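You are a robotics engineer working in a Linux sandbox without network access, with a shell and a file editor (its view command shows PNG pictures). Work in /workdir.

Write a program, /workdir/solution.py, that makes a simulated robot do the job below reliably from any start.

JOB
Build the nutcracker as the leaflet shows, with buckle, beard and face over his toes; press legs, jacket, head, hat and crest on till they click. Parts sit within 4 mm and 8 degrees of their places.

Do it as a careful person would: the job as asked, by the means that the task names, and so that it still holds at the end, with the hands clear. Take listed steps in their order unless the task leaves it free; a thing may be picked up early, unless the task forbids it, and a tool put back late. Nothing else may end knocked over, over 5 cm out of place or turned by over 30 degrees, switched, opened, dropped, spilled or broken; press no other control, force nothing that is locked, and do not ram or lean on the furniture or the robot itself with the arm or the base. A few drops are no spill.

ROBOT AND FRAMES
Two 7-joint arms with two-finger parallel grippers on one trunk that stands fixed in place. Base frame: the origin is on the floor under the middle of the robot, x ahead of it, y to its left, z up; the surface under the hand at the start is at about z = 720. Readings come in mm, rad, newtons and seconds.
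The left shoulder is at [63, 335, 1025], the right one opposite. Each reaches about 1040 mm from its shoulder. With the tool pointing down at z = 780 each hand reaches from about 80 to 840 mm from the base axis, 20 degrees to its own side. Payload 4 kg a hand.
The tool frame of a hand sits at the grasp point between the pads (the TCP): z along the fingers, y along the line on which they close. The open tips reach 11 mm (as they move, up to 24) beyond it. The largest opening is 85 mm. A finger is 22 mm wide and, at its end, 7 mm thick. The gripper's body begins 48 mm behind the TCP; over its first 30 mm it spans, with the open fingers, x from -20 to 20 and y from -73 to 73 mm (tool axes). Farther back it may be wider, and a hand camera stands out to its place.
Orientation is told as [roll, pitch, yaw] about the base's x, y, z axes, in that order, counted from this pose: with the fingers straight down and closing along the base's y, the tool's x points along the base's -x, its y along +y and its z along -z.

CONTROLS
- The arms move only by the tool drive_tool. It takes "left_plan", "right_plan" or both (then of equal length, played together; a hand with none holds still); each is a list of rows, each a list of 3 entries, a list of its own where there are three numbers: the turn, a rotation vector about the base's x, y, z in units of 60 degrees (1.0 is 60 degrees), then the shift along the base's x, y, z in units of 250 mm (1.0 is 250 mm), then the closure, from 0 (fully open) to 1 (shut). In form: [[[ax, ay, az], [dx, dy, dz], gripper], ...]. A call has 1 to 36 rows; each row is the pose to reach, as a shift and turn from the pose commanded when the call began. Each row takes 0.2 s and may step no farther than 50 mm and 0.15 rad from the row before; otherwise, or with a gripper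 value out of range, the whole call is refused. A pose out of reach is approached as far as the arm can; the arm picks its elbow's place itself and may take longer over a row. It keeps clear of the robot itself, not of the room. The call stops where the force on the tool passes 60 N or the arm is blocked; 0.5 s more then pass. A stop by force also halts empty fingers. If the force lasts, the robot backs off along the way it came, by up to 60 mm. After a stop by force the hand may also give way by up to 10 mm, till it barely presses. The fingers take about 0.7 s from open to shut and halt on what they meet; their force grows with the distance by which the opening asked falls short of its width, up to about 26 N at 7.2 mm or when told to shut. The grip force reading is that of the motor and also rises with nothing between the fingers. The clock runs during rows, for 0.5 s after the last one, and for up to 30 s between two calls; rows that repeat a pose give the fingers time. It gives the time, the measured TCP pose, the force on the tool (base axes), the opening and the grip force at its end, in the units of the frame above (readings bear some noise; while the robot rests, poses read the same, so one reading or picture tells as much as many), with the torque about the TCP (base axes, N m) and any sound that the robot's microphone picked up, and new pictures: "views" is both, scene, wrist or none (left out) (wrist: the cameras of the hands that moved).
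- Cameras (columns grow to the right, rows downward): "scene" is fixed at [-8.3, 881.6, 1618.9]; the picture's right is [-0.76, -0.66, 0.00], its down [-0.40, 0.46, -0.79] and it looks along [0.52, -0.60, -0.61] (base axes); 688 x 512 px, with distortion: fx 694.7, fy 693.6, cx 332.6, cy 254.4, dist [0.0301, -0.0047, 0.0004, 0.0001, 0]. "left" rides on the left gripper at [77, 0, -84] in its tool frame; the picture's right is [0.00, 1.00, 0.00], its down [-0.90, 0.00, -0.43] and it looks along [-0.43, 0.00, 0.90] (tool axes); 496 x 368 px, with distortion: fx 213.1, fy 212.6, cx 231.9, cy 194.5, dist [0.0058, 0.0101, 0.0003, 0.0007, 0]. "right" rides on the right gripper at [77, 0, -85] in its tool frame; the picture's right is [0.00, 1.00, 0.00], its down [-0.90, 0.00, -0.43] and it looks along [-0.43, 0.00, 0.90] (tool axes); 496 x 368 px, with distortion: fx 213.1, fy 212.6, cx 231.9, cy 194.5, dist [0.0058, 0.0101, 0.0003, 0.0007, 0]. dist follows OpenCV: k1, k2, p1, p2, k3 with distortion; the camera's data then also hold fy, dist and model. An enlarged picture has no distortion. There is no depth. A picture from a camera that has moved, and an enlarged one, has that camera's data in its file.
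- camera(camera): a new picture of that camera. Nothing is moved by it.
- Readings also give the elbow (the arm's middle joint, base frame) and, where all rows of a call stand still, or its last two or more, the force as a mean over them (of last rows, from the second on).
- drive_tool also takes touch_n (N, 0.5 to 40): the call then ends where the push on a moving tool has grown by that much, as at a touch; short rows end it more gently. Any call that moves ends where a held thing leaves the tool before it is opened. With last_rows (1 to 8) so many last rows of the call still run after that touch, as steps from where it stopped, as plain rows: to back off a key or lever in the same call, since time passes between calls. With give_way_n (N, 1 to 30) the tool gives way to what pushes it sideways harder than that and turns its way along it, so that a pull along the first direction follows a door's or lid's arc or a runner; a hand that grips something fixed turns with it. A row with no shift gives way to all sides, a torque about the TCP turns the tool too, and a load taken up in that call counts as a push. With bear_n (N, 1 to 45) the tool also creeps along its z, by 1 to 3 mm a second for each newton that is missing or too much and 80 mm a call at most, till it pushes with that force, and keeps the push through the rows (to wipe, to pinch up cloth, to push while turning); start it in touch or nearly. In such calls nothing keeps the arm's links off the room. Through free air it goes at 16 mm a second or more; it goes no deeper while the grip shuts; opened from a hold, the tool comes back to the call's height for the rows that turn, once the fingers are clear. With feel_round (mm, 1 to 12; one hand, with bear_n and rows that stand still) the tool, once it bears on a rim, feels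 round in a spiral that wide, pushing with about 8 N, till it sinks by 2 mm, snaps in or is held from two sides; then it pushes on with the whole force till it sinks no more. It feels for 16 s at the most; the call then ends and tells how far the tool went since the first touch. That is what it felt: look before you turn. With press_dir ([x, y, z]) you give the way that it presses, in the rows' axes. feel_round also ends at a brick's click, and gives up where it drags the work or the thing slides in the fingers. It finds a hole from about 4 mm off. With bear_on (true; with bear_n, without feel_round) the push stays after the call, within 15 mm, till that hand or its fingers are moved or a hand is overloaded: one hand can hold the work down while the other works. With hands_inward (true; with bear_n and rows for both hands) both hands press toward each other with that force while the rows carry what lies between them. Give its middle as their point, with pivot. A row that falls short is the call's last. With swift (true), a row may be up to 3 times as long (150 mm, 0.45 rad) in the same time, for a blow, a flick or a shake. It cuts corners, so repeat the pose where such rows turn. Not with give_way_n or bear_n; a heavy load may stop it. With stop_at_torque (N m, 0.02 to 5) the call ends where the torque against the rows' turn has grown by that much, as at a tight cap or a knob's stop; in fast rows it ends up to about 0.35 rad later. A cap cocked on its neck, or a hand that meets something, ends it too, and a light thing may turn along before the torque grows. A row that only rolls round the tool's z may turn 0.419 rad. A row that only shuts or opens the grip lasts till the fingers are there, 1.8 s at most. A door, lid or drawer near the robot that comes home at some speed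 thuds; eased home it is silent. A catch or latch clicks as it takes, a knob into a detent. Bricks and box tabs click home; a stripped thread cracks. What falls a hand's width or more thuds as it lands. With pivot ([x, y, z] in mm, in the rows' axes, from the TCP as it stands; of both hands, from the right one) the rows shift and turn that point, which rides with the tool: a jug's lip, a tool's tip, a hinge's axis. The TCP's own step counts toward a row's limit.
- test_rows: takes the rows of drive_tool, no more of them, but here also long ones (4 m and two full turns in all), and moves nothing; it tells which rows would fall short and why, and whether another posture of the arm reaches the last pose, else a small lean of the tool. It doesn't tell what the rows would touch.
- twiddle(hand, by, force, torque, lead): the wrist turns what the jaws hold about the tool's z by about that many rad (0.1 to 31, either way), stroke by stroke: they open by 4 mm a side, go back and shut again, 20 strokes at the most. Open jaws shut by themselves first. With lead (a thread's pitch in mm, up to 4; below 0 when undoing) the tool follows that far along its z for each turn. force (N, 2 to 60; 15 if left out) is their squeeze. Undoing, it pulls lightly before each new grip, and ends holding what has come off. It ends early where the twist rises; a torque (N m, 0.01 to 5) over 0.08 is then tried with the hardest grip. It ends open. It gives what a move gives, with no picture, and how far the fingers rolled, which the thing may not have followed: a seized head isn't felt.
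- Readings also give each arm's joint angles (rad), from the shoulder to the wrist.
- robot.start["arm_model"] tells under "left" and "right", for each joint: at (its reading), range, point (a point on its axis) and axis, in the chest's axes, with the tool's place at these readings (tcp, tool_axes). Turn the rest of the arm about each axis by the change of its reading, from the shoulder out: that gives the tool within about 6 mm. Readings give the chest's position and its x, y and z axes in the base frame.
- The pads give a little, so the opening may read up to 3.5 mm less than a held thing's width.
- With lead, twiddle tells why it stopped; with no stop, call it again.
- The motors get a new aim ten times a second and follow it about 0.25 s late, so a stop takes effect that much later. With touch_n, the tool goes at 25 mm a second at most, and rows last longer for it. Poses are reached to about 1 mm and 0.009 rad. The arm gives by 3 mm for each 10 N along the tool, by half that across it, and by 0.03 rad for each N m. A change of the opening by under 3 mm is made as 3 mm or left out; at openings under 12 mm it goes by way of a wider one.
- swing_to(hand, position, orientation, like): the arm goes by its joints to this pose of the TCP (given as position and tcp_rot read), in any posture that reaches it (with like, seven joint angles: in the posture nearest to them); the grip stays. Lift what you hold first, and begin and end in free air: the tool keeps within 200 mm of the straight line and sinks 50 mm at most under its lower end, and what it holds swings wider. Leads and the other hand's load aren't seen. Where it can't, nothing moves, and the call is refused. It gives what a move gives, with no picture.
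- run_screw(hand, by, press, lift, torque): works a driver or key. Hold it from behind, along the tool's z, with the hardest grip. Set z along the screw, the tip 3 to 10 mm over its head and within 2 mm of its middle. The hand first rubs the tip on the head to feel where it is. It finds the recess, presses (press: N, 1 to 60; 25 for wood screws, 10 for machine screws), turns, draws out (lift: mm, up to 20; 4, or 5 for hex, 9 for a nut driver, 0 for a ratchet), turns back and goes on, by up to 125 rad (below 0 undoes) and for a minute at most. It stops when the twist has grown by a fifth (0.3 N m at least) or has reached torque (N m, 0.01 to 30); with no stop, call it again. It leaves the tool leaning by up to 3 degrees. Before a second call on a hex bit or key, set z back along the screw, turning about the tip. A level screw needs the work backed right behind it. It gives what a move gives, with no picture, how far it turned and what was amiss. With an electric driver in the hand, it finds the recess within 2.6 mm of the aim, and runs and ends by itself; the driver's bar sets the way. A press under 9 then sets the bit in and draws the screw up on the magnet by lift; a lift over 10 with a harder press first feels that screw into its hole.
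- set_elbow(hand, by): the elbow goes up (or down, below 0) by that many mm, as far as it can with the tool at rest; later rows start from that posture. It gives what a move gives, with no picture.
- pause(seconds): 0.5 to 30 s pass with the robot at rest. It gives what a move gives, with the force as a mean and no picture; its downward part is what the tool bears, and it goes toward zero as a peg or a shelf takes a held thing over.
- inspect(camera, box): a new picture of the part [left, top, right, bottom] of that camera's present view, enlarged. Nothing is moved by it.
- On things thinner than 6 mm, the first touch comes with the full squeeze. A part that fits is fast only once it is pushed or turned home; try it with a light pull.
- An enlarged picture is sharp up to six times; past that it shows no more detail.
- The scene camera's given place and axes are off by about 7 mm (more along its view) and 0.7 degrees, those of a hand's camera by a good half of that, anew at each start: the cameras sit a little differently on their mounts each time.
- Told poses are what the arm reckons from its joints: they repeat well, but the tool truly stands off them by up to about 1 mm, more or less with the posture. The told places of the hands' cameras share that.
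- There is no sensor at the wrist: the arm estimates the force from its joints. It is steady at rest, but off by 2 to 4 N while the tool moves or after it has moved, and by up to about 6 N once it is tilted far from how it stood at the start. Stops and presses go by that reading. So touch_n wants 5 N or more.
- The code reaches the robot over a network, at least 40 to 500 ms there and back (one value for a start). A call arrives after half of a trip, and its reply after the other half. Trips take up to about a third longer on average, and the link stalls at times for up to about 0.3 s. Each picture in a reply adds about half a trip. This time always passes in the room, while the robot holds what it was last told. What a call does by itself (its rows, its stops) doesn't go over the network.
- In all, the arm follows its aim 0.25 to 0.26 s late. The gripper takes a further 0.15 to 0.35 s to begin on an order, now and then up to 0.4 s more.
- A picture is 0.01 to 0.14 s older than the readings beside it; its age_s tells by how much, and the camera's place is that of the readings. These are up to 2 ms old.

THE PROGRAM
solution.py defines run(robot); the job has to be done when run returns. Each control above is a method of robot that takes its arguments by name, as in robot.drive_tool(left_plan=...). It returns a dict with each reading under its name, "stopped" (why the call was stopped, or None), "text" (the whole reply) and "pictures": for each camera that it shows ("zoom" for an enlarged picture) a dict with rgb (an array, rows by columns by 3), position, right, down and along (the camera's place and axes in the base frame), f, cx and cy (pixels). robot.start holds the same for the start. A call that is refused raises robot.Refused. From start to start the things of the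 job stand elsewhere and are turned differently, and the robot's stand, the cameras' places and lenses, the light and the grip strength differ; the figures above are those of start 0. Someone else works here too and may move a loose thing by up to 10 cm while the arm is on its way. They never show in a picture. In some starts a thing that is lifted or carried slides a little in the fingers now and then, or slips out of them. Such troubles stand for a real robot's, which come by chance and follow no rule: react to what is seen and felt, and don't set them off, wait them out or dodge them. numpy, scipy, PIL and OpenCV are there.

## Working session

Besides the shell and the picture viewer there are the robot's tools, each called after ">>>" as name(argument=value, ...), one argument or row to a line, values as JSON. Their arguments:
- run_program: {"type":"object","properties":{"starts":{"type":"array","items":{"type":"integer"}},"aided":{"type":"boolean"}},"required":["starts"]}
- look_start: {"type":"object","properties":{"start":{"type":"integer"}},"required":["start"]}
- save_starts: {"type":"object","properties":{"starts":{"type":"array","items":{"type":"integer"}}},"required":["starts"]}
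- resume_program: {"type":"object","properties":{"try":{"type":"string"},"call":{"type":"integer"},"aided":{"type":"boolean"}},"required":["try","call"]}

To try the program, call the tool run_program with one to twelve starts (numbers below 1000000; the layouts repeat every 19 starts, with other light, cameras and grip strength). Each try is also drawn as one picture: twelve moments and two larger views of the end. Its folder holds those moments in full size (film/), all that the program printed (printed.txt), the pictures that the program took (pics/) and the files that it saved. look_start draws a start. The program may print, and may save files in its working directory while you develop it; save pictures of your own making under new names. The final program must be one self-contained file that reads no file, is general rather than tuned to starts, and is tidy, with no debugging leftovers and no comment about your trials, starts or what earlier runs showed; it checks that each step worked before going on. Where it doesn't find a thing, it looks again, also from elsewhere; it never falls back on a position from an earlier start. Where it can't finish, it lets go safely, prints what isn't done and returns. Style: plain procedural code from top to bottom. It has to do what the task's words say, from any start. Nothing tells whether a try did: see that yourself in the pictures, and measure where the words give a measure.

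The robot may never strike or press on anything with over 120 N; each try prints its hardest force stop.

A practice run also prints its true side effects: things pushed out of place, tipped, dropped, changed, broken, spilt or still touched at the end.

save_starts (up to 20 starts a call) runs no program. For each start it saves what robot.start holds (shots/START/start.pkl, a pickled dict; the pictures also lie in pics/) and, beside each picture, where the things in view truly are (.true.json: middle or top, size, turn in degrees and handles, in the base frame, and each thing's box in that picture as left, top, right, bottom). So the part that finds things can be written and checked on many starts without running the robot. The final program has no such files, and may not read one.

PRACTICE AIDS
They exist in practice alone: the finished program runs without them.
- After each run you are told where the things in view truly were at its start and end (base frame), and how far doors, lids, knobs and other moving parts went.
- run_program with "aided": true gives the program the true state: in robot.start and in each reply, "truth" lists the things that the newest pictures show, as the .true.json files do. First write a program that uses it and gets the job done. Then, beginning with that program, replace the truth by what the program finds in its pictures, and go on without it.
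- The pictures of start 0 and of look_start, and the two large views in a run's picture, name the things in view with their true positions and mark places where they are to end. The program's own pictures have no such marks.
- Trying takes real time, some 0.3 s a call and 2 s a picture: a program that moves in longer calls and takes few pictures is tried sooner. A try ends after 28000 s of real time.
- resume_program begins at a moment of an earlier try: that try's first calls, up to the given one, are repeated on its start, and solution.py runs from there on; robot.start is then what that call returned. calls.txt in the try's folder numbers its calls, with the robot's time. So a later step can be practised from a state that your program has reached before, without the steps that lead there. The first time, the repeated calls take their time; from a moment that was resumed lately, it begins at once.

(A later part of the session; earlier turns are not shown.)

```bash
cd /workdir; python3 -c "
from PIL import Image
import glob
for r in ('494','499','504'):
    fs=sorted(glob.glob(f'runs/062_start{r}/pics/*_zoom.png'))[-8:]
    ims=[Image.open(f).convert('RGB') for f in fs]
    print(r,[ (f.split('/')[-1],i.size) for f,i in zip(fs,ims)])
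    W=Image.new('RGB',(4*400,2*400))
    for k,i in enumerate(ims):
        i.thumbnail((400,400)); W.paste(i,((k%4)*400,(k//4)*400))
    W.save(f'/tmp/last_{r}.png')
"; tail -40 runs/062_start504/calls.txt | tr '\n' ';'; cat src/d_look.py
```

```text
494 [('451_zoom.png', (496, 369)), ('456_zoom.png', (496, 369)), ('461_zoom.png', (496, 369)), ('471_zoom.png', (496, 369)), ('472_zoom.png', (496, 369)), ('475_zoom.png', (496, 369)), ('476_zoom.png', (496, 369)), ('479_zoom.png', (496, 369))]
499 [('407_zoom.png', (496, 369)), ('412_zoom.png', (496, 369)), ('423_zoom.png', (496, 369)), ('424_zoom.png', (496, 369)), ('427_zoom.png', (496, 369)), ('431_zoom.png', (496, 369)), ('434_zoom.png', (496, 369)), ('438_zoom.png', (496, 369))]
504 [('462_zoom.png', (496, 369)), ('465_zoom.png', (496, 369)), ('471_zoom.png', (496, 369)), ('474_zoom.png', (496, 369)), ('477_zoom.png', (496, 369)), ('483_zoom.png', (496, 369)), ('487_zoom.png', (496, 369)), ('492_zoom.png', (496, 369))]
408 681.5 s drive_tool;409 681.6 s inspect;410 682.1 s test_rows;411 685.1 s drive_tool;412 685.3 s test_rows;413 688.5 s drive_tool;414 688.6 s inspect;415 689.3 s test_rows;416 691.0 s drive_tool;417 691.2 s inspect;418 691.9 s test_rows;419 694.9 s drive_tool;420 697.3 s drive_tool;421 700.0 s drive_tool;422 700.2 s inspect;423 700.8 s test_rows;424 702.5 s drive_tool;425 702.6 s inspect;426 703.2 s test_rows;427 705.5 s drive_tool;428 705.6 s inspect;429 706.2 s test_rows;430 708.8 s drive_tool;431 711.0 s drive_tool;432 711.2 s test_rows;433 714.3 s drive_tool;434 714.4 s inspect;435 715.1 s test_rows;436 717.6 s drive_tool;437 720.2 s drive_tool;438 720.4 s inspect;439 721.0 s test_rows;440 723.6 s drive_tool;441 726.1 s drive_tool;442 727.3 s drive_tool;443 727.5 s inspect;444 728.0 s test_rows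;445 729.2 s drive_tool;446 729.4 s test_rows;447 732.6 s drive_tool;

# ---------------------------------------------------------------- looking for things

SURE, LIKELY = 0.75, 0.62
ALIKE = {'leg': 1, 'hat': 1, 'crest': 1, 'staff': 1, 'skirt': 90}       # degrees after which a part looks the same
ROLL_STEP = {'leg': 360, 'hat': 360, 'crest': 360, 'staff': 360, 'skirt': 30, 'jacket': 22.5, 'head': 15, 'arm': 45}
TELLTALE = {'plinth': ('green', 30), 'leg': ('gold', 6), 'skirt': ('red', 15), 'belt': ('gold', 4), 'jacket': ('red', 20),
            'arm': ('red', 9), 'head': ('skin', 13), 'hat': ('blue', 15), 'crest': ('gold', 6),
            'staff': ('gold', 7)}       # a colour and the size of its patch
HANG = 3       # degrees by which an arm hangs inward
ON_BOARD = {'leg 1': shift(60, -85, 21), 'leg 2': shift(60, -25, 21), 'belt': shift(-45, 5, 21),
            'staff': shift(-40, -55, 5), 'arm 1': shift(33.3, 75, 110) @ turn('y', HANG),
            'arm 2': shift(-33.3, 75, 110) @ turn('z', 180) @ turn('y', HANG)}
LOOSE = ['hat', 'jacket', 'skirt', 'head', 'crest']


def blockers(hand, pose, point, radius, without):
    """The solids of the hand, its load and the other things that could stand between its camera and the point."""
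    gap = reading(hand, 'finger_gap')
    normals = np.repeat(np.eye(3), 2, 0) * np.tile([-1, 1], 3)[:, None]
    solids = [np.c_[normals, box * np.tile([-1, 1], 3)] for box in hand_boxes(gap)[:5]]
    solids = moved_solids(solids, pose) + moved_solids(solids[:3], pose @ np.diag([1, -1, 1, 1]))
    eye = apply(pose, hand.mount[:3, 3])
    line = np.linspace(eye, point, 30)
    for name, where in JOB.poses.items():
        model, where = model_of(name), pose @ hand.hold if name == hand.load else where
        if name not in without and norm(line - apply(where, model.middle)).min() < model.radius + radius:
            solids += moved_solids(model.solids, where)
    return solids


def snap(hand, points=None, margin=0, without=()):
    """A picture from the hand's camera, enlarged to the points and so many mm round them."""
    lens = hand.lens
    lens.pose = tool(hand) @ hand.mount @ hand.eye_error
    middle = half = lens.size / 2
    if points is not None:
        pixels, local = project(lens, points)
        extent = np.ptp(pixels, axis=0) + 2 * margin * lens.f / max(local[:, 2].min(), 50)
        half = half * np.clip(max(extent / lens.size), 1 / 6, 1)
        middle = np.clip((pixels.min(0) + pixels.max(0)) / 2, half, lens.size - half)
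    reply = JOB.robot.inspect(camera=hand.name, box=np.r_[middle - half, middle + half].round().astype(int).tolist())
    view = view_of(reply['pictures']['zoom'], hand.eye_error, hand.gain)
    if points is not None:
        view.blockers = blockers(hand, tool(hand), points.mean(0), norm(np.ptp(points, axis=0)) / 2, without)
    return view


def ray(view, pixels):
    return np.concatenate([(pixels - view.centre) / view.f, np.ones_like(pixels[..., :1])], -1) @ view.pose[:3, :3].T


def at_height(view, pixels, height):
    rays = ray(view, pixels)
    return view.pose[:3, 3] + rays * (height - view.pose[2, 3]) / np.minimum(rays[..., 2:], -1e-3)


def support(name, point):
    """The height of what a loose thing would rest on at this point."""
    for base, half, height in (('board', (85, 115), 21), ('plinth', (65, 47), 24)):
        if name in STEPS and base in JOB.poses:
            if (np.abs(apply(inverse(JOB.poses[base]), point)[:2]) < half).all():
                return JOB.table + height
    return JOB.table


def standing(kind):
    """How a thing stands on the plane z = 0; an arm does so upside down, on its epaulette."""
    return shift(0, 0, 6.2) @ turn('y', 180) if kind == 'arm' else np.eye(4)


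def resting_poses(name):
    """Every way in which the thing can rest on the plane z = 0 about the origin."""
    kind = kind_of(name)
    step = 5 if kind in ('board', 'plinth', 'staff') else 10
    yaws = [] if kind == 'staff' else [0] if ALIKE.get(kind) == 1 else range(0, ALIKE.get(kind, 360), step)
    rolls = np.arange(0, 360 if kind != 'skirt' else 90, ROLL_STEP[kind]) if kind in ROLL_STEP else []
    lies = [pose for roll in rolls for pose in lying(kind, roll)[:1 + (name in JOB.fallen)]]
    return ([turn('z', yaw) @ standing(kind) for yaw in yaws]
            + [turn('z', yaw) @ pose for pose in lies for yaw in range(0, 360, step if len(lies) < 4 else 15)])


def leaning_poses(name):
    """The thing about the origin, tipped every way, with its lowest point on the plane z = 0."""
    kind, model = kind_of(name), model_of(name)
    step = {'staff': 6, 'leg': 10}.get(kind, 15)
    poses = [turn('z', yaw) @ turn('y', pitch) @ turn('z', roll) @ shift(-model.middle * UP)
             for pitch in range(step, 150, step) for yaw in np.arange(0, 360, step / np.sin(np.radians(pitch)))
             for roll in np.arange(0, ALIKE.get(kind, 360), ROLL_STEP.get(kind, 30))]
    return [shift(-apply(pose, model.corners)[:, 2].min() * UP) @ pose for pose in poses]


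def or_leaning(name, view, fit, floor=None):
    """This fit or, where a fallen part matches the picture clearly better so, one in which it leans on something."""
    model = model_of(name)
    if name in JOB.fallen and 0.4 < fit.quality < 0.85:
        pixel = project(view, apply(fit.pose, model.middle * UP))[0]
        floor = floor or min(support(name, corner) for corner in apply(fit.pose, model.corners[::7]))
        hubs = [(pose, apply(pose, model.middle * UP)) for pose in leaning_poses(name)]
        guesses = [shift(at_height(view, pixel, floor + hub[2]) - hub) @ pose for pose, hub in hubs]
        guesses = [pose for pose, _ in best_shifts(model, view, guesses, (12, 12, 0), 2)[:100]]
        other = locate(model, view, guesses, (0, 0, 0), 2, (8, 8, 5, 8, 8, 8), np.eye(3), tries=7, keep=10)
        fit = other if other.quality > fit.quality + 0.08 else fit
    return fit


def mistaken(name, pose):
    """Whether a part at this pose would be inside another thing, which must have been taken for it."""
    core = model_of(name).skin[::5] - 2 * model_of(name).normal[::5]
    return name in JOB.fallen and inside(solids_besides(name), apply(pose, core)).mean() > 0.4


def in_sight(view, model, pose):
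    """How far a fit can be trusted for the share of the thing that is in the picture and not covered, from 0 to 1."""
    points = apply(pose, model.skin[::5])
    shown = in_picture(view, points)
    return ramp(shown.mean(), 0, 0.8) * ramp(np.mean(shown & ~hidden(view.blockers, points, view.pose[:3, 3])), 0.1, 0.6)


def faceless(name, eye):
    """Whether this is the head and an eye at this point of its frame sees only hair, which doesn't tell its turn."""
    return name == 'head' and unit(eye - 25 * UP)[1] > 0.25


def faced(pose, view, reach=180):
    """The head at about this pose, turned by so many degrees at most as its face or the lack of it clearly tells;
    and whether the face shows."""
    angles = np.r_[0:180:3, -180:0:3]
    face, whole = [np.array([evidence(model, pose @ turn('z', angle), view) for angle in angles])
                   for model in (FACE, MODELS['head'])]
    scores = ranking(face, 0.5, 0.25)
    totals = np.where(np.abs(angles) <= reach, scores + 0.4 * ranking(whole), -np.inf)
    best = totals.argmax()
    shows = scores[best] > 0.07
    if abs(angles[best]) > 5 and totals[best] > totals[0] + 0.04 and (shows or scores[0] < -0.05):
        slack = np.array([1.5, 1.5, 0.5, 1, 1, 1])
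        pose = refine(MODELS['head'], pose @ turn('z', angles[best]), view, np.eye(3), slack, 2)
    return pose, shows


def buckled(pose, view):
    """The belt at about this pose, turned a little where its buckle and its square hole clearly tell so."""
    poses = [pose @ turn('z', angle) for angle in np.r_[0:25:2, -24:0:2]]
    scores = ranking(np.array([evidence(MODELS['belt'], other, view) for other in poses]))
    return poses[scores.argmax()] if scores.max() > scores[0] + 0.03 else pose


def turned_like(old, pose, step):
    """The pose, turned about its z by whole steps of so many degrees till it is nearest to the old one."""
    offset = old[:3, :3].T @ pose[:3, :3]
    angle = np.degrees(np.arctan2(offset[0, 1] - offset[1, 0], offset[0, 0] + offset[1, 1]))
    return pose @ turn('z', step * round(angle / step))


def nearest_alike(name, pose, old, view, reach=180):
    """Of the poses in which the part looks the same in this view, the one turned least from the old one."""
    pose, shows = faced(pose, view, reach) if name == 'head' else (buckled(pose, view) if name == 'belt' else pose, False)
    blind = not shows and faceless(name, apply(inverse(old), view.pose[:3, 3]))
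    return turned_like(old, pose, 1 if blind else ALIKE.get(kind_of(name), 360))


def about(point, rotation):
    return shift(point) @ rotation @ shift(-point)


def rest_slack(name):
    """How far a resting part may be off: along, across and up, then rolled, tipped and turned."""
    leans = {'leg': 0.6, 'arm': 0.5, 'staff': 1.5} if name in riders_of('board') else {'leg': 0.6, 'arm': 2.5}
    lean = leans.get(kind_of(name), 0.3)
    return 5, 5, 1.0 if lean > 1 else 0.25, lean, lean, 8


def patches(name, view):
    """Pixels at which the thing's telltale colour stands out on the table, the strongest first."""
    colour, size = TELLTALE[kind_of(name)]
    pixels = np.float32(np.dstack(np.meshgrid(*map(np.arange, view.size))))
    ground = at_height(view, pixels, JOB.table + 20)
    weight = np.float32((np.abs(ground[..., :2] - [735, 50]) < [255, 750]).all(-1))
    for other, pose in sorted(JOB.poses.items(), key=lambda item: item[0] != 'board'):
        if other not in (name, 'plinth') and all(other != hand.load for hand in HANDS.values()):
            outline, local = project(view, apply(pose, model_of(other).corners))
            if local[:, 2].min() > 20:
                hull = cv2.convexHull(np.int32(outline.round()))
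                fade = (0.4 if colour in ('gold', 'skin') else 1) if other == 'board' else 0
                cv2.fillConvexPoly(weight, hull, fade)
                cv2.polylines(weight, [hull], True, fade, 5)
    spread = size / pixel_size(view, at_height(view, view.centre, JOB.table))
    like = view.like[..., COLOURS.index(colour)] * (ramp(view.rgb.max(2), 70, 170) if colour in ('gold', 'skin') else 1)
    strength = cv2.GaussianBlur(like * weight, (0, 0), spread) - cv2.GaussianBlur(like * (weight > 0), (0, 0), 3 * spread)
    peaks = np.argwhere((strength == maximum_filter(strength, int(4 * spread) + 3)) & (strength > 0.03))
    return np.float64(sorted(peaks, key=lambda peak: -strength[tuple(peak)])).reshape(-1, 2)[:6, ::-1]


def leads(name, model, view):
    """The poses of the thing that best agree with a wide picture, each with its rough score."""
    rests = resting_poses(name)
    if kind_of(name) not in TELLTALE:
        spots = np.array([[750, y, JOB.table] for y in range(-600, 601, 200)])
        return [best_shifts(model, view, [shift(spot) @ pose for pose in rests], (200, 110, 0), 10)[0]
                for spot in spots[in_picture(view, spots)]]
    colour, size = TELLTALE[kind_of(name)]
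    rests = rests[::1 + len(rests) // 150]
    marks = [apply(pose, model_of(name).skin[model_of(name).colour == COLOURS.index(colour)].mean(0)) for pose in rests]
    found = []
    for pixel in patches(name, view):
        floor = support(name, at_height(view, pixel, JOB.table + 30))
        guesses = [shift(at_height(view, pixel, floor + mark[2]) - mark) @ pose for pose, mark in zip(rests, marks)]
        found.append(best_shifts(model, view, guesses, (10 + size, 10 + size, 0), 2 + size / 10)[0])
    return found


def find_leaflet(views):
    """Looks for the front of the leaflet's foot, a long bright outline on the table. Tells whether it stands out."""
    ground = np.mgrid[500:1000:3, -700:700:3, :1].T[0] + JOB.table * UP
    rises = np.zeros((3, *ground.shape[:2]))
    for view in views:
        shade = np.log(sample(view.rgb, project(view, ground)[0]).max(-1) + 10)
        by_y, by_x = np.gradient(np.where(in_picture(view, ground), shade, np.nan))
        rises = np.fmax(rises, ramp(np.array([by_x, by_y, -by_y]), 0.02, 0.12))
    rises = [cv2.blur(cv2.dilate(rise, np.ones((2, 2))), (3, 3)) for rise in rises]
    rims = [np.linspace(*ends) for ends in (((-210, 0, 0), (210, 0, 0), 140), ((210, 0, 0), (210, 70, 0), 35),
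                                            ((-210, 0, 0), (-210, 70, 0), 35))]
    options = []
    for yaw in range(-120, -59):
        met = 0
        for rise, rim in zip(rises, rims):
            kernel = np.zeros((151, 151))
            np.add.at(kernel, tuple(np.int32(apply(turn('z', yaw), rim) / 3 + 75.5).T[1::-1]), 1 / 210)
            met = met + cv2.filter2D(rise, -1, kernel, borderType=cv2.BORDER_CONSTANT)
        options.append((met.max(), yaw, met.argmax()))
    met, yaw, index = max(options)
    if met > 0.7:
        set_pose('leaflet', shift(ground.reshape(-1, 3)[index]) @ turn('z', yaw))
    return met > 0.7


def find(name, overviews):
    """Looks closely at the best leads in these (hand, picture) pairs. Tells whether the thing is there."""
    if name == 'leaflet':
        return find_leaflet([view for _, view in overviews])
    riders = riders_of(name)
    model, rests = with_riders(name, riders), resting_poses(name)
    ranked = sorted(((score, pose, hand) for hand, view in overviews for pose, score in leads(name, model, view)),
< truncated 23 characters >=lambda lead: -lead[0])
    if name in riders_of('board'):
        seat = JOB.poses[name]
        ranked = [(2, seat, hand) for hand, view in overviews if in_picture(view, seat[:3, 3])] + ranked
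    best, size = Bag(quality=0), model_of(name).radius
    for score, pose, hand in ranked[:4]:
        if best.quality > SURE and score < 0.9 * ranked[0][0]:
            break
        view = snap(hand, apply(pose, model.corners), 15 + size / 5, without=[name, *riders])
        hub = model_of(name).middle * UP
        under = shift(*apply(pose, hub)[:2], support(name, apply(pose, hub)))
        guesses = [pose] + [under @ rest for rest in rests if size < 100]
        slack = np.maximum(rest_slack(name) if size < 100 else (10, 10, 0.3, 0.3, 0.3, 8), hand.doubt * np.eye(6)[2])
        fit = locate(model, view, guesses, (8 + size / 10, 8 + size / 10, 0), 1 + size / 40, slack, tries=6)
        fit = or_leaning(name, view, fit)
        fit.pose = faced(fit.pose, view)[0] if name == 'head' else fit.pose
        fit.quality *= in_sight(view, model, fit.pose) * (not mistaken(name, fit.pose))
        best = max(best, fit, key=lambda option: option.quality)
    if best.quality > LIKELY:
        set_pose(name, best.pose)
    return best.quality > LIKELY


def with_riders(name, riders):
    """One model of a thing and all that sits on it."""
    return merged([(model_of(name), np.eye(4))] + [(model_of(rider), place) for rider, place in riders.items()])


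def overview(hand, y, x=575, tilt=28):
    """A wide picture of the table from above its near edge, or None where the hand can't get there."""
    pose = shift(x, y, 1025) @ turn('y', -tilt) @ turn('z', 180) @ DOWN
    if hand.load is None:
        hand.opening = 85
    if clearance(hand, pose[None], 85, obstacles(hand.load), hand.load is not None)[0] > 15 and travel(hand, pose):
        return snap(hand)


def search_for(name):
    """Looks for the thing all over the table, from one place after another."""
    last = JOB.poses.get(name, np.eye(4))[1, 3]
    stands = [(hand, y * hand.side, x, tilt) for hand in HANDS.values()
              for y, x, tilt in ((300, 575, 28), (80, 540, 30), (440, 650, 28), (200, 650, 18))]
    stands.sort(key=lambda stand: abs(stand[1] - last) + 2 * stand[2] + 300 * bool(stand[0].load))
    for hand, y, x, tilt in stands:
        view = overview(hand, y, x, tilt)
        if view and name in riders_of('board'):
            find('board', [(hand, view)])
        if view and find(name, [(hand, view)]):
            return
    raise GiveUp(f'the {name} is nowhere to be seen')


def balance(hand, view):
    """Takes the camera's colour cast from the grey of the table."""
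    spots = np.mgrid[580:900:8, -500:600:8, :1].reshape(3, -1).T + JOB.table * UP
    colours = sample(view.rgb, project(view, spots[in_picture(view, spots)])[0])
    grey = colours[(np.ptp(colours, axis=1) < 0.3 * colours.max(1)) & (colours.max(1) > 30)]
    hand.gain = np.median(grey / grey.mean(1, keepdims=True), axis=0) ** 0.85
    view.like = likeness(view.rgb / hand.gain)


def survey(names):
    views = [(hand, overview(hand, 300 * hand.side)) for hand in HANDS.values()]
    views = [(hand, view) for hand, view in views if view]
    for hand, view in views:
        balance(hand, view)
    for name in names:
        if not find(name, views):
            search_for(name)
            return survey(names[names.index(name) + 1:])


def viewpoints(hand, point, distance):
    """Tool poses whose camera has the point at this distance, clear of the fingers."""
    out = point - hand.shoulder
    outward = np.degrees(np.arctan2(out[1], out[0]))
    spot = apply(hand.mount, distance * unit(np.array([0, -0.12, 1])))
    return np.array([shift(point) @ turn('z', outward + side) @ turn('y', -tilt) @ turn('z', roll) @ DOWN @ shift(-spot)
                     for side, tilt in [(0, 0), (0, 20), (0, 40), (-50, 25), (50, 25), (-30, 45), (30, 45)]
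                     for roll in range(0, 360, 20)])


def solve_eye(hand, shots, marks):
    """Fits the camera's true seat on the hand, and the plinth's place, to where its marks were seen."""
    start = JOB.poses['plinth']

    def unpack(x):
        return frame(spin(x[3:6] / 500), x[:3]), start @ frame(spin(x[9] / 100 * UP), x[6:9])

    def misses(x):
        eye_error, plinth = unpack(x)
        out = [x[:6] / 5, [plinth[2, 3] - JOB.table]]
        for view, pixels in shots:
            view.pose = view.told @ eye_error
            seen, local = project(view, apply(plinth, marks))
            out.append(((seen - pixels) * local[:, 2:] / view.f / 0.3).ravel())
        return np.concatenate(out)

    result = least_squares(misses, np.zeros(10), loss='soft_l1')
    hand.eye_error, plinth = unpack(result.x)
    set_pose('plinth', plinth)
    return np.abs(result.fun[7:]).mean() * 0.3


def calibrate(hand):
    """Measures how the camera truly sits on the hand, from pictures of the plinth taken from different sides."""
    model = MODELS['plinth']
    marks = np.array([[x, y, 23] for x in (-65, 65) for y in (-47, 47)] + [[0, 0, 36]])
    shots, tried = [], []
    for distance in (250, 200, 260, 190, 230, 210, 250, 200, 240, 220, 200, 250):
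        plinth = JOB.poses['plinth']
        centre = apply(plinth, 24 * UP)
        poses = viewpoints(hand, centre, distance)
        looks = unit(centre - (poses @ hand.mount)[:, :3, 3])
        cost = effort(hand, poses) + 4 * ramp(-looks[:, 2], 0.8, 0.6)
        for earlier, look in tried:
            cost += 2 * ramp(np.sum(poses[:, :3, :3] * earlier[:3, :3], (1, 2)), 1.5, 3) + ramp(looks @ look, 0.75, 1)
        cost += 0.2 * ramp(np.sum(poses[:, :3, :3] * tool(hand)[:3, :3], (1, 2)), 3, -1)
        cost[(clearance(hand, poses, 85, obstacles()) < 30) | (above_table(poses, hand_boxes(85)) < 100)] = np.inf
        best = cost.argmin()
        tried.append((poses[best], looks[best]))
        if np.isinf(cost[best]) or not travel(hand, poses[best]):
            continue
        view = snap(hand, apply(plinth, model.corners), 16, without=['plinth'])
        guesses = [plinth @ turn('z', yaw) for yaw in (0, -4, 4, 180)]
        fit = locate(model, view, guesses, (15, 15, 9), 3, (10, 10, 10, 2, 2, 5), np.eye(3))
        if fit.quality < LIKELY:
            search_for('plinth')
            shots = []
            continue
        if apart(fit.pose, plinth)[1] > 90:
            set_pose('plinth', guesses[-1])
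            shots = []
        pose = refine(model, fit.pose, view, np.eye(3), np.array([10, 10, 10, 3, 3, 3]), 1)
        shots.append((view, project(view, apply(pose, marks))[0]))
        if solve_eye(hand, shots, marks) > 0.7:
            shots = shots[-1:]
            solve_eye(hand, shots, marks)
        if len(shots) == 5:
            hand.doubt = 0
            return JOB.poses['plinth'][2, 3]
    raise GiveUp(f'the {hand.name} camera could not be measured in')


def stand_to_see(hand, name, pose, sides):
    """Takes the camera to where it sees a part at this pose from about one of these sides. Tells whether it got there."""
    middle = model_of(name).middle
    poses = viewpoints(hand, apply(pose, middle), 170 + 1.2 * model_of(name).radius)
    eyes = unit(apply(inverse(pose), (poses @ hand.mount)[:, :3, 3]) - middle)
    astray = norm(eyes[:, None] - unit(np.array(sides, float))).min(1)
    cost = effort(hand, poses) + 3 * astray + 0.3 * ramp(np.sum(poses[:, :3, :3] * tool(hand)[:3, :3], (1, 2)), 3, -1)
    cost[(clearance(hand, poses, hand.opening, obstacles()) < 25) | (astray > 0.9)] = np.inf
    return any(np.isfinite(cost[i]) and travel(hand, poses[i]) for i in np.argsort(cost)[:6])


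def simplest_fit(model, view, axes, *trials):
    """Of several searches, each given as (guesses, span, slack), the first that fits about as well as any."""
    best = Bag(quality=-1)
    for guesses, span, slack in trials:
        if best.quality < 0.86:
            fit = locate(model, view, guesses, span, 1.5, slack, axes, keep=len(trials[0][0]))
            best = fit if fit.quality > best.quality + 0.06 else best
    return best


def look_at_board(hand):
    model, old = MODELS['board'], JOB.poses['board']
    view = snap(hand, apply(old, model.corners), 15, without=['board'])
    guesses = [old @ turn('z', yaw) for yaw in (0, -3, 3)]
    fit = locate(model, view, guesses, (12, 12, 0), 1.5, (6, 6, 0.3, 0.15, 0.15, 3), keep=3)
    if fit.quality > LIKELY:
        set_pose('board', fit.pose)


def look_at_part(hand, name, thorough):
    """Measures a resting part from where the hand stands. Tells whether it is about where it was thought to be.

    The thin staff tells little of how far off it is, so the board is measured in its stead while it stands there.
    """
    model, old = model_of(name), JOB.poses[name]
    socketed = name == 'staff' and name in riders_of('board')
    if socketed and thorough:
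        look_at_board(hand)
    middle = apply(old, model.middle * UP)
    span = 12 if thorough else 6
    view = snap(hand, apply(old, model.corners), span + 3, without=[name])
    guesses = [about(middle, turn('z', yaw)) @ old for yaw in (0, -6, 6)]
    fit = locate(model, view, guesses, (span, span, 0), 1.5, rest_slack(name))
    if thorough and (name in LOOSE + ['belt'] or old[2, 2] < 0.7 or fit.quality < SURE):
        under = shift(middle[0], middle[1], support(name, middle))
        others = [under @ pose for pose in resting_poses(name)
                  if (pose[2, 2] > 0.7) == (old[2, 2] > 0.7) or fit.quality < SURE]
        fit = or_leaning(name, view, locate(model, view, guesses + others, (span, span, 0), 2, rest_slack(name), tries=6))
    if fit.quality < LIKELY or mistaken(name, fit.pose) or (thorough and in_sight(view, model, fit.pose) < 0.2):
        return False
    JOB.poses[name] = nearest_alike(name, JOB.poses[name] if socketed and fit.pose[2, 2] > 0.7 else fit.pose, old, view)
    return True


def look_on_figure(hand, name, place):
    """Tells whether a part that fell over this place has stayed there, in it or on top of what carries it."""
    model, depth = model_of(name), STEPS[name][2]
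    JOB.poses[name] = shift(depth * UP) @ place
    stand_to_see(hand, name, place, [(0.7, -1, 1.5), (-0.7, -1, 1.5)])
    view = snap(hand, apply(place, model.corners), 30, without=[name])
    halfway = shift(depth / 2 * UP) @ place
    guesses = [halfway] + [shift(halfway[:3, 3]) @ pose for pose in resting_poses(name)]
    fit = locate(model, view, guesses, (18, 18, depth / 2 + 2), 2.5, (5, 5, 3, 5, 5, 8), np.eye(3), tries=6)
    fit = or_leaning(name, view, fit, place[2, 3])
    JOB.poses[name] = nearest_alike(name, fit.pose, place, view)
    return fit.quality * in_sight(view, model, fit.pose) > LIKELY + 0.05 and not mistaken(name, fit.pose)


def look_at_load(hand, lean=0):
    """Measures how the part sits in the fingers. Tells whether it could be made out there.

    It may be as it was, or have slid down or swung about the pads, or have shifted in any way. The staff would look
    the same after that, so it is left to the touch.
    """
    if hand.load == 'staff' or not still_held(hand):
        return still_held(hand)
    name, now = hand.load, tool(hand)
    model, old, axes = model_of(name), now @ hand.hold, now[:3, :3]
    view = snap(hand, apply(old, model.corners), 12, without=[name])
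    pads = now @ shift(0, 0, tip(reading(hand, 'finger_gap')) - 12)
    sinking = unit(axes[:, 1] * axes[2, 1] - UP)

    def swung(axis, degrees):
        return pads @ turn(axis, degrees) @ inverse(pads)

    steady = [swung('x', -lean * share) @ old for share in ((1, 0.8, 0.55, 0.3, 0) if lean else (0,))]
    slid = [shift(far * sinking) @ swung('y', swing) @ pose for pose in steady[::2]
            for far in (0, 2, 4, 6, 8, 11, 14, 18, -3, -6) for swing in sorted(range(-32, 33, 4), key=abs)]
    shifted = [swung('y', swing) @ swung(axis, degrees) @ old for swing in range(-40, 41, 10)
               for axis in 'xz' for degrees in (-20, -10, 0, 10, 20)]
    shifted += [old @ turn('z', roll) for roll in (-20, -12, -6, 6, 12, 20)]
    slack = (1, 0.7, 1, 2, 2, 1) if lean else (0.5, 0.5, 0.4, 0.5, 0.4, 0.7)
    best = simplest_fit(model, view, axes, (steady, (0, 0, 0), slack),
                        (slid, (0, 0, 0), (1, 0.7, 1.2, 2 if lean else 1, 2.5, 1)),
                        (shifted, (12, 3, 12), (4, 2, 4, 5, 6, 5)))
    if best.quality > LIKELY:
        hand.hold = inverse(now) @ nearest_alike(name, best.pose, old, view, 24)
    return best.quality > LIKELY


def look_at_tip(hand, expected):
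    """Where the tip of the held staff rests on the plinth, looked for in front of and behind the expected point."""
    away = unit((expected - apply(tool(hand), hand.mount[:3, 3])) * [1, 1, 0])
    axes = np.c_[away, np.cross(UP, away), UP]
    feet = [expected + far * away for far in range(-24, 25, 8)]
    view = snap(hand, np.vstack([feet, feet + 12 * UP]), 7)
    view.blockers = []
    fit = max((locate(TIP, view, [frame(axes, foot)], (4, 1.5, 0), 0.5, (2, 1, 0.01, 0.1, 0.1, 0.1), axes, keep=0)
               for foot in feet), key=lambda option: option.quality)
    return fit.pose[:3, 3] if fit.quality > 0.8 else expected


def middle_of(name, pose):
    return pose @ shift(0, 0, min(model_of(name).middle[2], 40))


def sits_at(name, pose, wanted):
    """Whether a part at this pose is near enough to the wanted one; the staff may lean in its hole."""
    off, askew = apart(middle_of(name, pose), middle_of(name, wanted))
    return off < (9 if name == 'staff' else 3.5) and askew < 7


def look_at_place(hand, name, wanted):
    """Measures a part that has been put on, from elsewhere too if it seems amiss. Gives its pose, how much too high
    it is and whether it is near enough to the wanted pose; None if it isn't seen there."""
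    model, hangs, miss = model_of(name), kind_of(name) == 'arm', None
    sides = [(0.4, 1, 0.7), (0.4, -1, 0.7), (1, 0, 0.7)] if hangs else [(0.7, -1, 0.9), (-0.7, -1, 0.9)]
    JOB.poses[name] = wanted
    for look in range(3):
        if look or hangs:
            stand_to_see(hand, name, wanted, sides)
        view = snap(hand, apply(wanted, model.corners), 12, without=[name])
        fit = simplest_fit(model, view, np.eye(3), ([wanted], (0, 0, 0), (1.2, 1.2, 1.2, 1, 1, 2)),
                           ([shift(4 * UP) @ wanted], (4.5, 4.5, 7.5), (3, 3, 2, 2, 2, 4)))
        if fit.quality > LIKELY:
            pose = nearest_alike(name, fit.pose, wanted, view)
            high = (middle_of(name, pose) - middle_of(name, wanted))[2, 3]
            miss = Bag(pose=pose, high=high, right=sits_at(name, pose, wanted))
            if miss.right:
                break
        JOB.shunned.append((hand, tool(hand)))
    return miss


def still_held(hand):
    return reading(hand, 'finger_gap') > 4


def dangles(hand):
    """Whether the load has slipped till the closing fingers caught it again by a thin piece."""
    return still_held(hand) and reading(hand, 'finger_gap') < 0.75 * hand.width
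```

View /tmp/last_494.png

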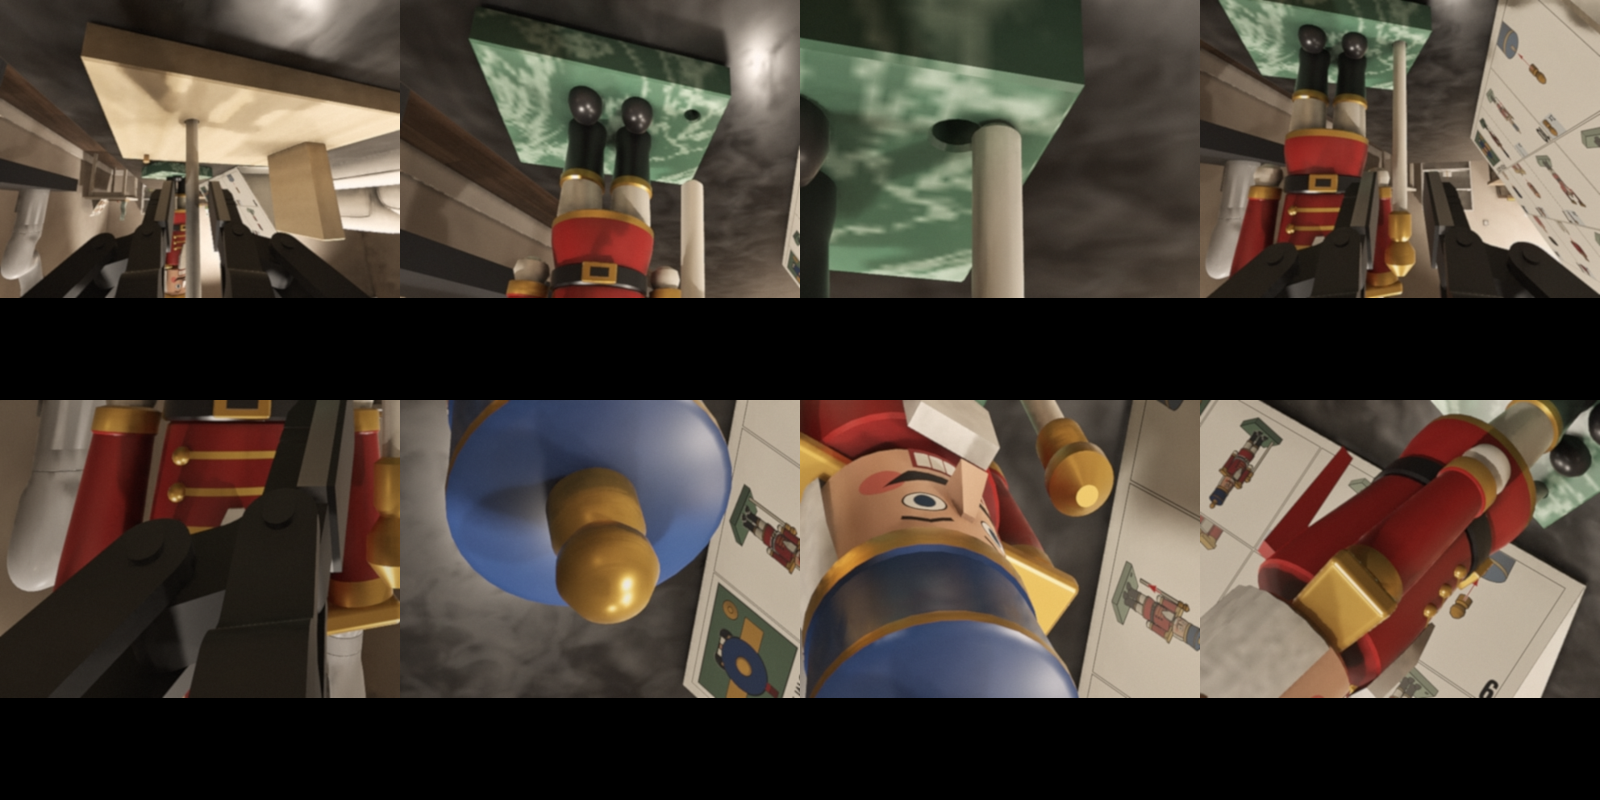

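View /tmp/last_504.png

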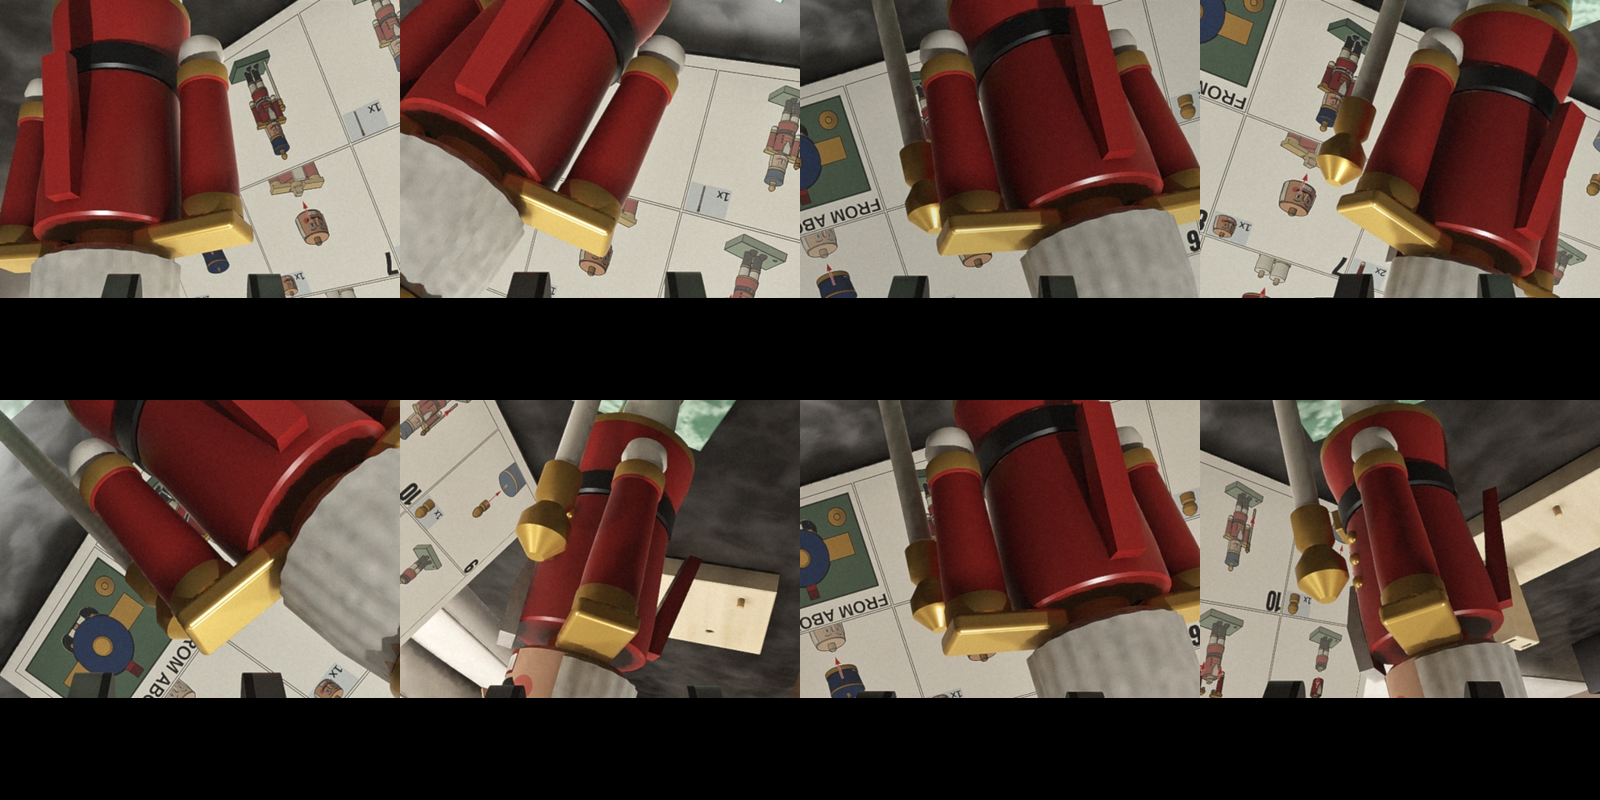

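```bash
cd /workdir; wc -l runs/062_start504/calls.txt; tail -95 runs/062_start504/calls.txt | tr '\n' ';'; echo; ls runs/062_start504/pics/*.png | tail -30 | xargs -n1 basename | tr '\n' ' '; ls runs/062_start504/film; python3 -c "
from PIL import Image
import glob
for r in ('504',):
    fs=sorted(glob.glob(f'runs/062_start{r}/pics/*_zoom.png'))[-28:-8]
    ims=[Image.open(f).convert('RGB') for f in fs]
    print(r,[ f.split('/')[-1] for f in fs])
    W=Image.new('RGB',(5*380,4*285))
    for k,i in enumerate(ims):
        i.thumbnail((380,380)); W.paste(i,((k%5)*380,(k//5)*285))
    W.save(f'/tmp/last_{r}b.png')
"
```

```text
447 runs/062_start504/calls.txt
353 583.6 s drive_tool;354 583.7 s inspect;355 584.9 s drive_tool;356 586.9 s drive_tool;357 587.9 s drive_tool;358 590.1 s drive_tool;359 591.2 s drive_tool;360 592.2 s drive_tool;361 593.2 s drive_tool;362 594.5 s drive_tool;363 596.5 s drive_tool;364 596.6 s inspect;365 603.7 s test_rows;366 606.3 s drive_tool;367 606.4 s inspect;368 606.8 s inspect;369 610.8 s drive_tool;370 610.9 s inspect;371 612.5 s drive_tool;372 614.3 s drive_tool;373 614.8 s test_rows;374 617.7 s drive_tool;375 619.2 s test_rows;376 625.5 s drive_tool;377 630.9 s drive_tool;378 631.0 s inspect;379 632.2 s test_rows;380 634.8 s drive_tool;381 635.8 s drive_tool;382 638.8 s drive_tool;383 638.9 s inspect;384 640.1 s drive_tool;385 641.1 s drive_tool;386 642.2 s drive_tool;387 644.0 s drive_tool;388 660.4 s drive_tool;389 661.4 s drive_tool;390 662.4 s drive_tool;391 664.1 s drive_tool;392 666.1 s drive_tool;393 666.3 s inspect;394 666.8 s inspect;395 667.2 s test_rows;396 670.8 s drive_tool;397 671.0 s inspect;398 671.3 s test_rows;399 673.2 s drive_tool;400 673.3 s inspect;401 673.6 s inspect;402 673.9 s test_rows;403 676.3 s drive_tool;404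 676.5 s test_rows;405 679.4 s drive_tool;406 679.5 s inspect;407 679.9 s test_rows;408 681.5 s drive_tool;409 681.6 s inspect;410 682.1 s test_rows;411 685.1 s drive_tool;412 685.3 s test_rows;413 688.5 s drive_tool;414 688.6 s inspect;415 689.3 s test_rows;416 691.0 s drive_tool;417 691.2 s inspect;418 691.9 s test_rows;419 694.9 s drive_tool;420 697.3 s drive_tool;421 700.0 s drive_tool;422 700.2 s inspect;423 700.8 s test_rows;424 702.5 s drive_tool;425 702.6 s inspect;426 703.2 s test_rows;427 705.5 s drive_tool;428 705.6 s inspect;429 706.2 s test_rows;430 708.8 s drive_tool;431 711.0 s drive_tool;432 711.2 s test_rows;433 714.3 s drive_tool;434 714.4 s inspect;435 715.1 s test_rows;436 717.6 s drive_tool;437 720.2 s drive_tool;438 720.4 s inspect;439 721.0 s test_rows;440 723.6 s drive_tool;441 726.1 s drive_tool;442 727.3 s drive_tool;443 727.5 s inspect;444 728.0 s test_rows;445 729.2 s drive_tool;446 729.4 s test_rows;447 732.6 s drive_tool;
371_zoom.png 374_zoom.png 377_zoom.png 386_zoom.png 388_zoom.png 392_zoom.png 395_zoom.png 396_zoom.png 399_zoom.png 410_zoom.png 413_zoom.png 414_zoom.png 416_zoom.png 425_zoom.png 430_zoom.png 441_zoom.png 442_zoom.png 445_zoom.png 448_zoom.png 449_zoom.png 454_zoom.png 457_zoom.png 462_zoom.png 465_zoom.png 471_zoom.png 474_zoom.png 477_zoom.png 483_zoom.png 487_zoom.png 492_zoom.png 00_0s.png
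01_28s.png
02_60s.png
03_88s.png
04_113s.png
05_157s.png
06_205s.png
07_298s.png
08_372s.png
09_468s.png
10_660s.png
11_733s.png
504 ['377_zoom.png', '386_zoom.png', '388_zoom.png', '392_zoom.png', '395_zoom.png', '396_zoom.png', '399_zoom.png', '410_zoom.png', '413_zoom.png', '414_zoom.png', '416_zoom.png', '425_zoom.png', '430_zoom.png', '441_zoom.png', '442_zoom.png', '445_zoom.png', '448_zoom.png', '449_zoom.png', '454_zoom.png', '457_zoom.png']
```

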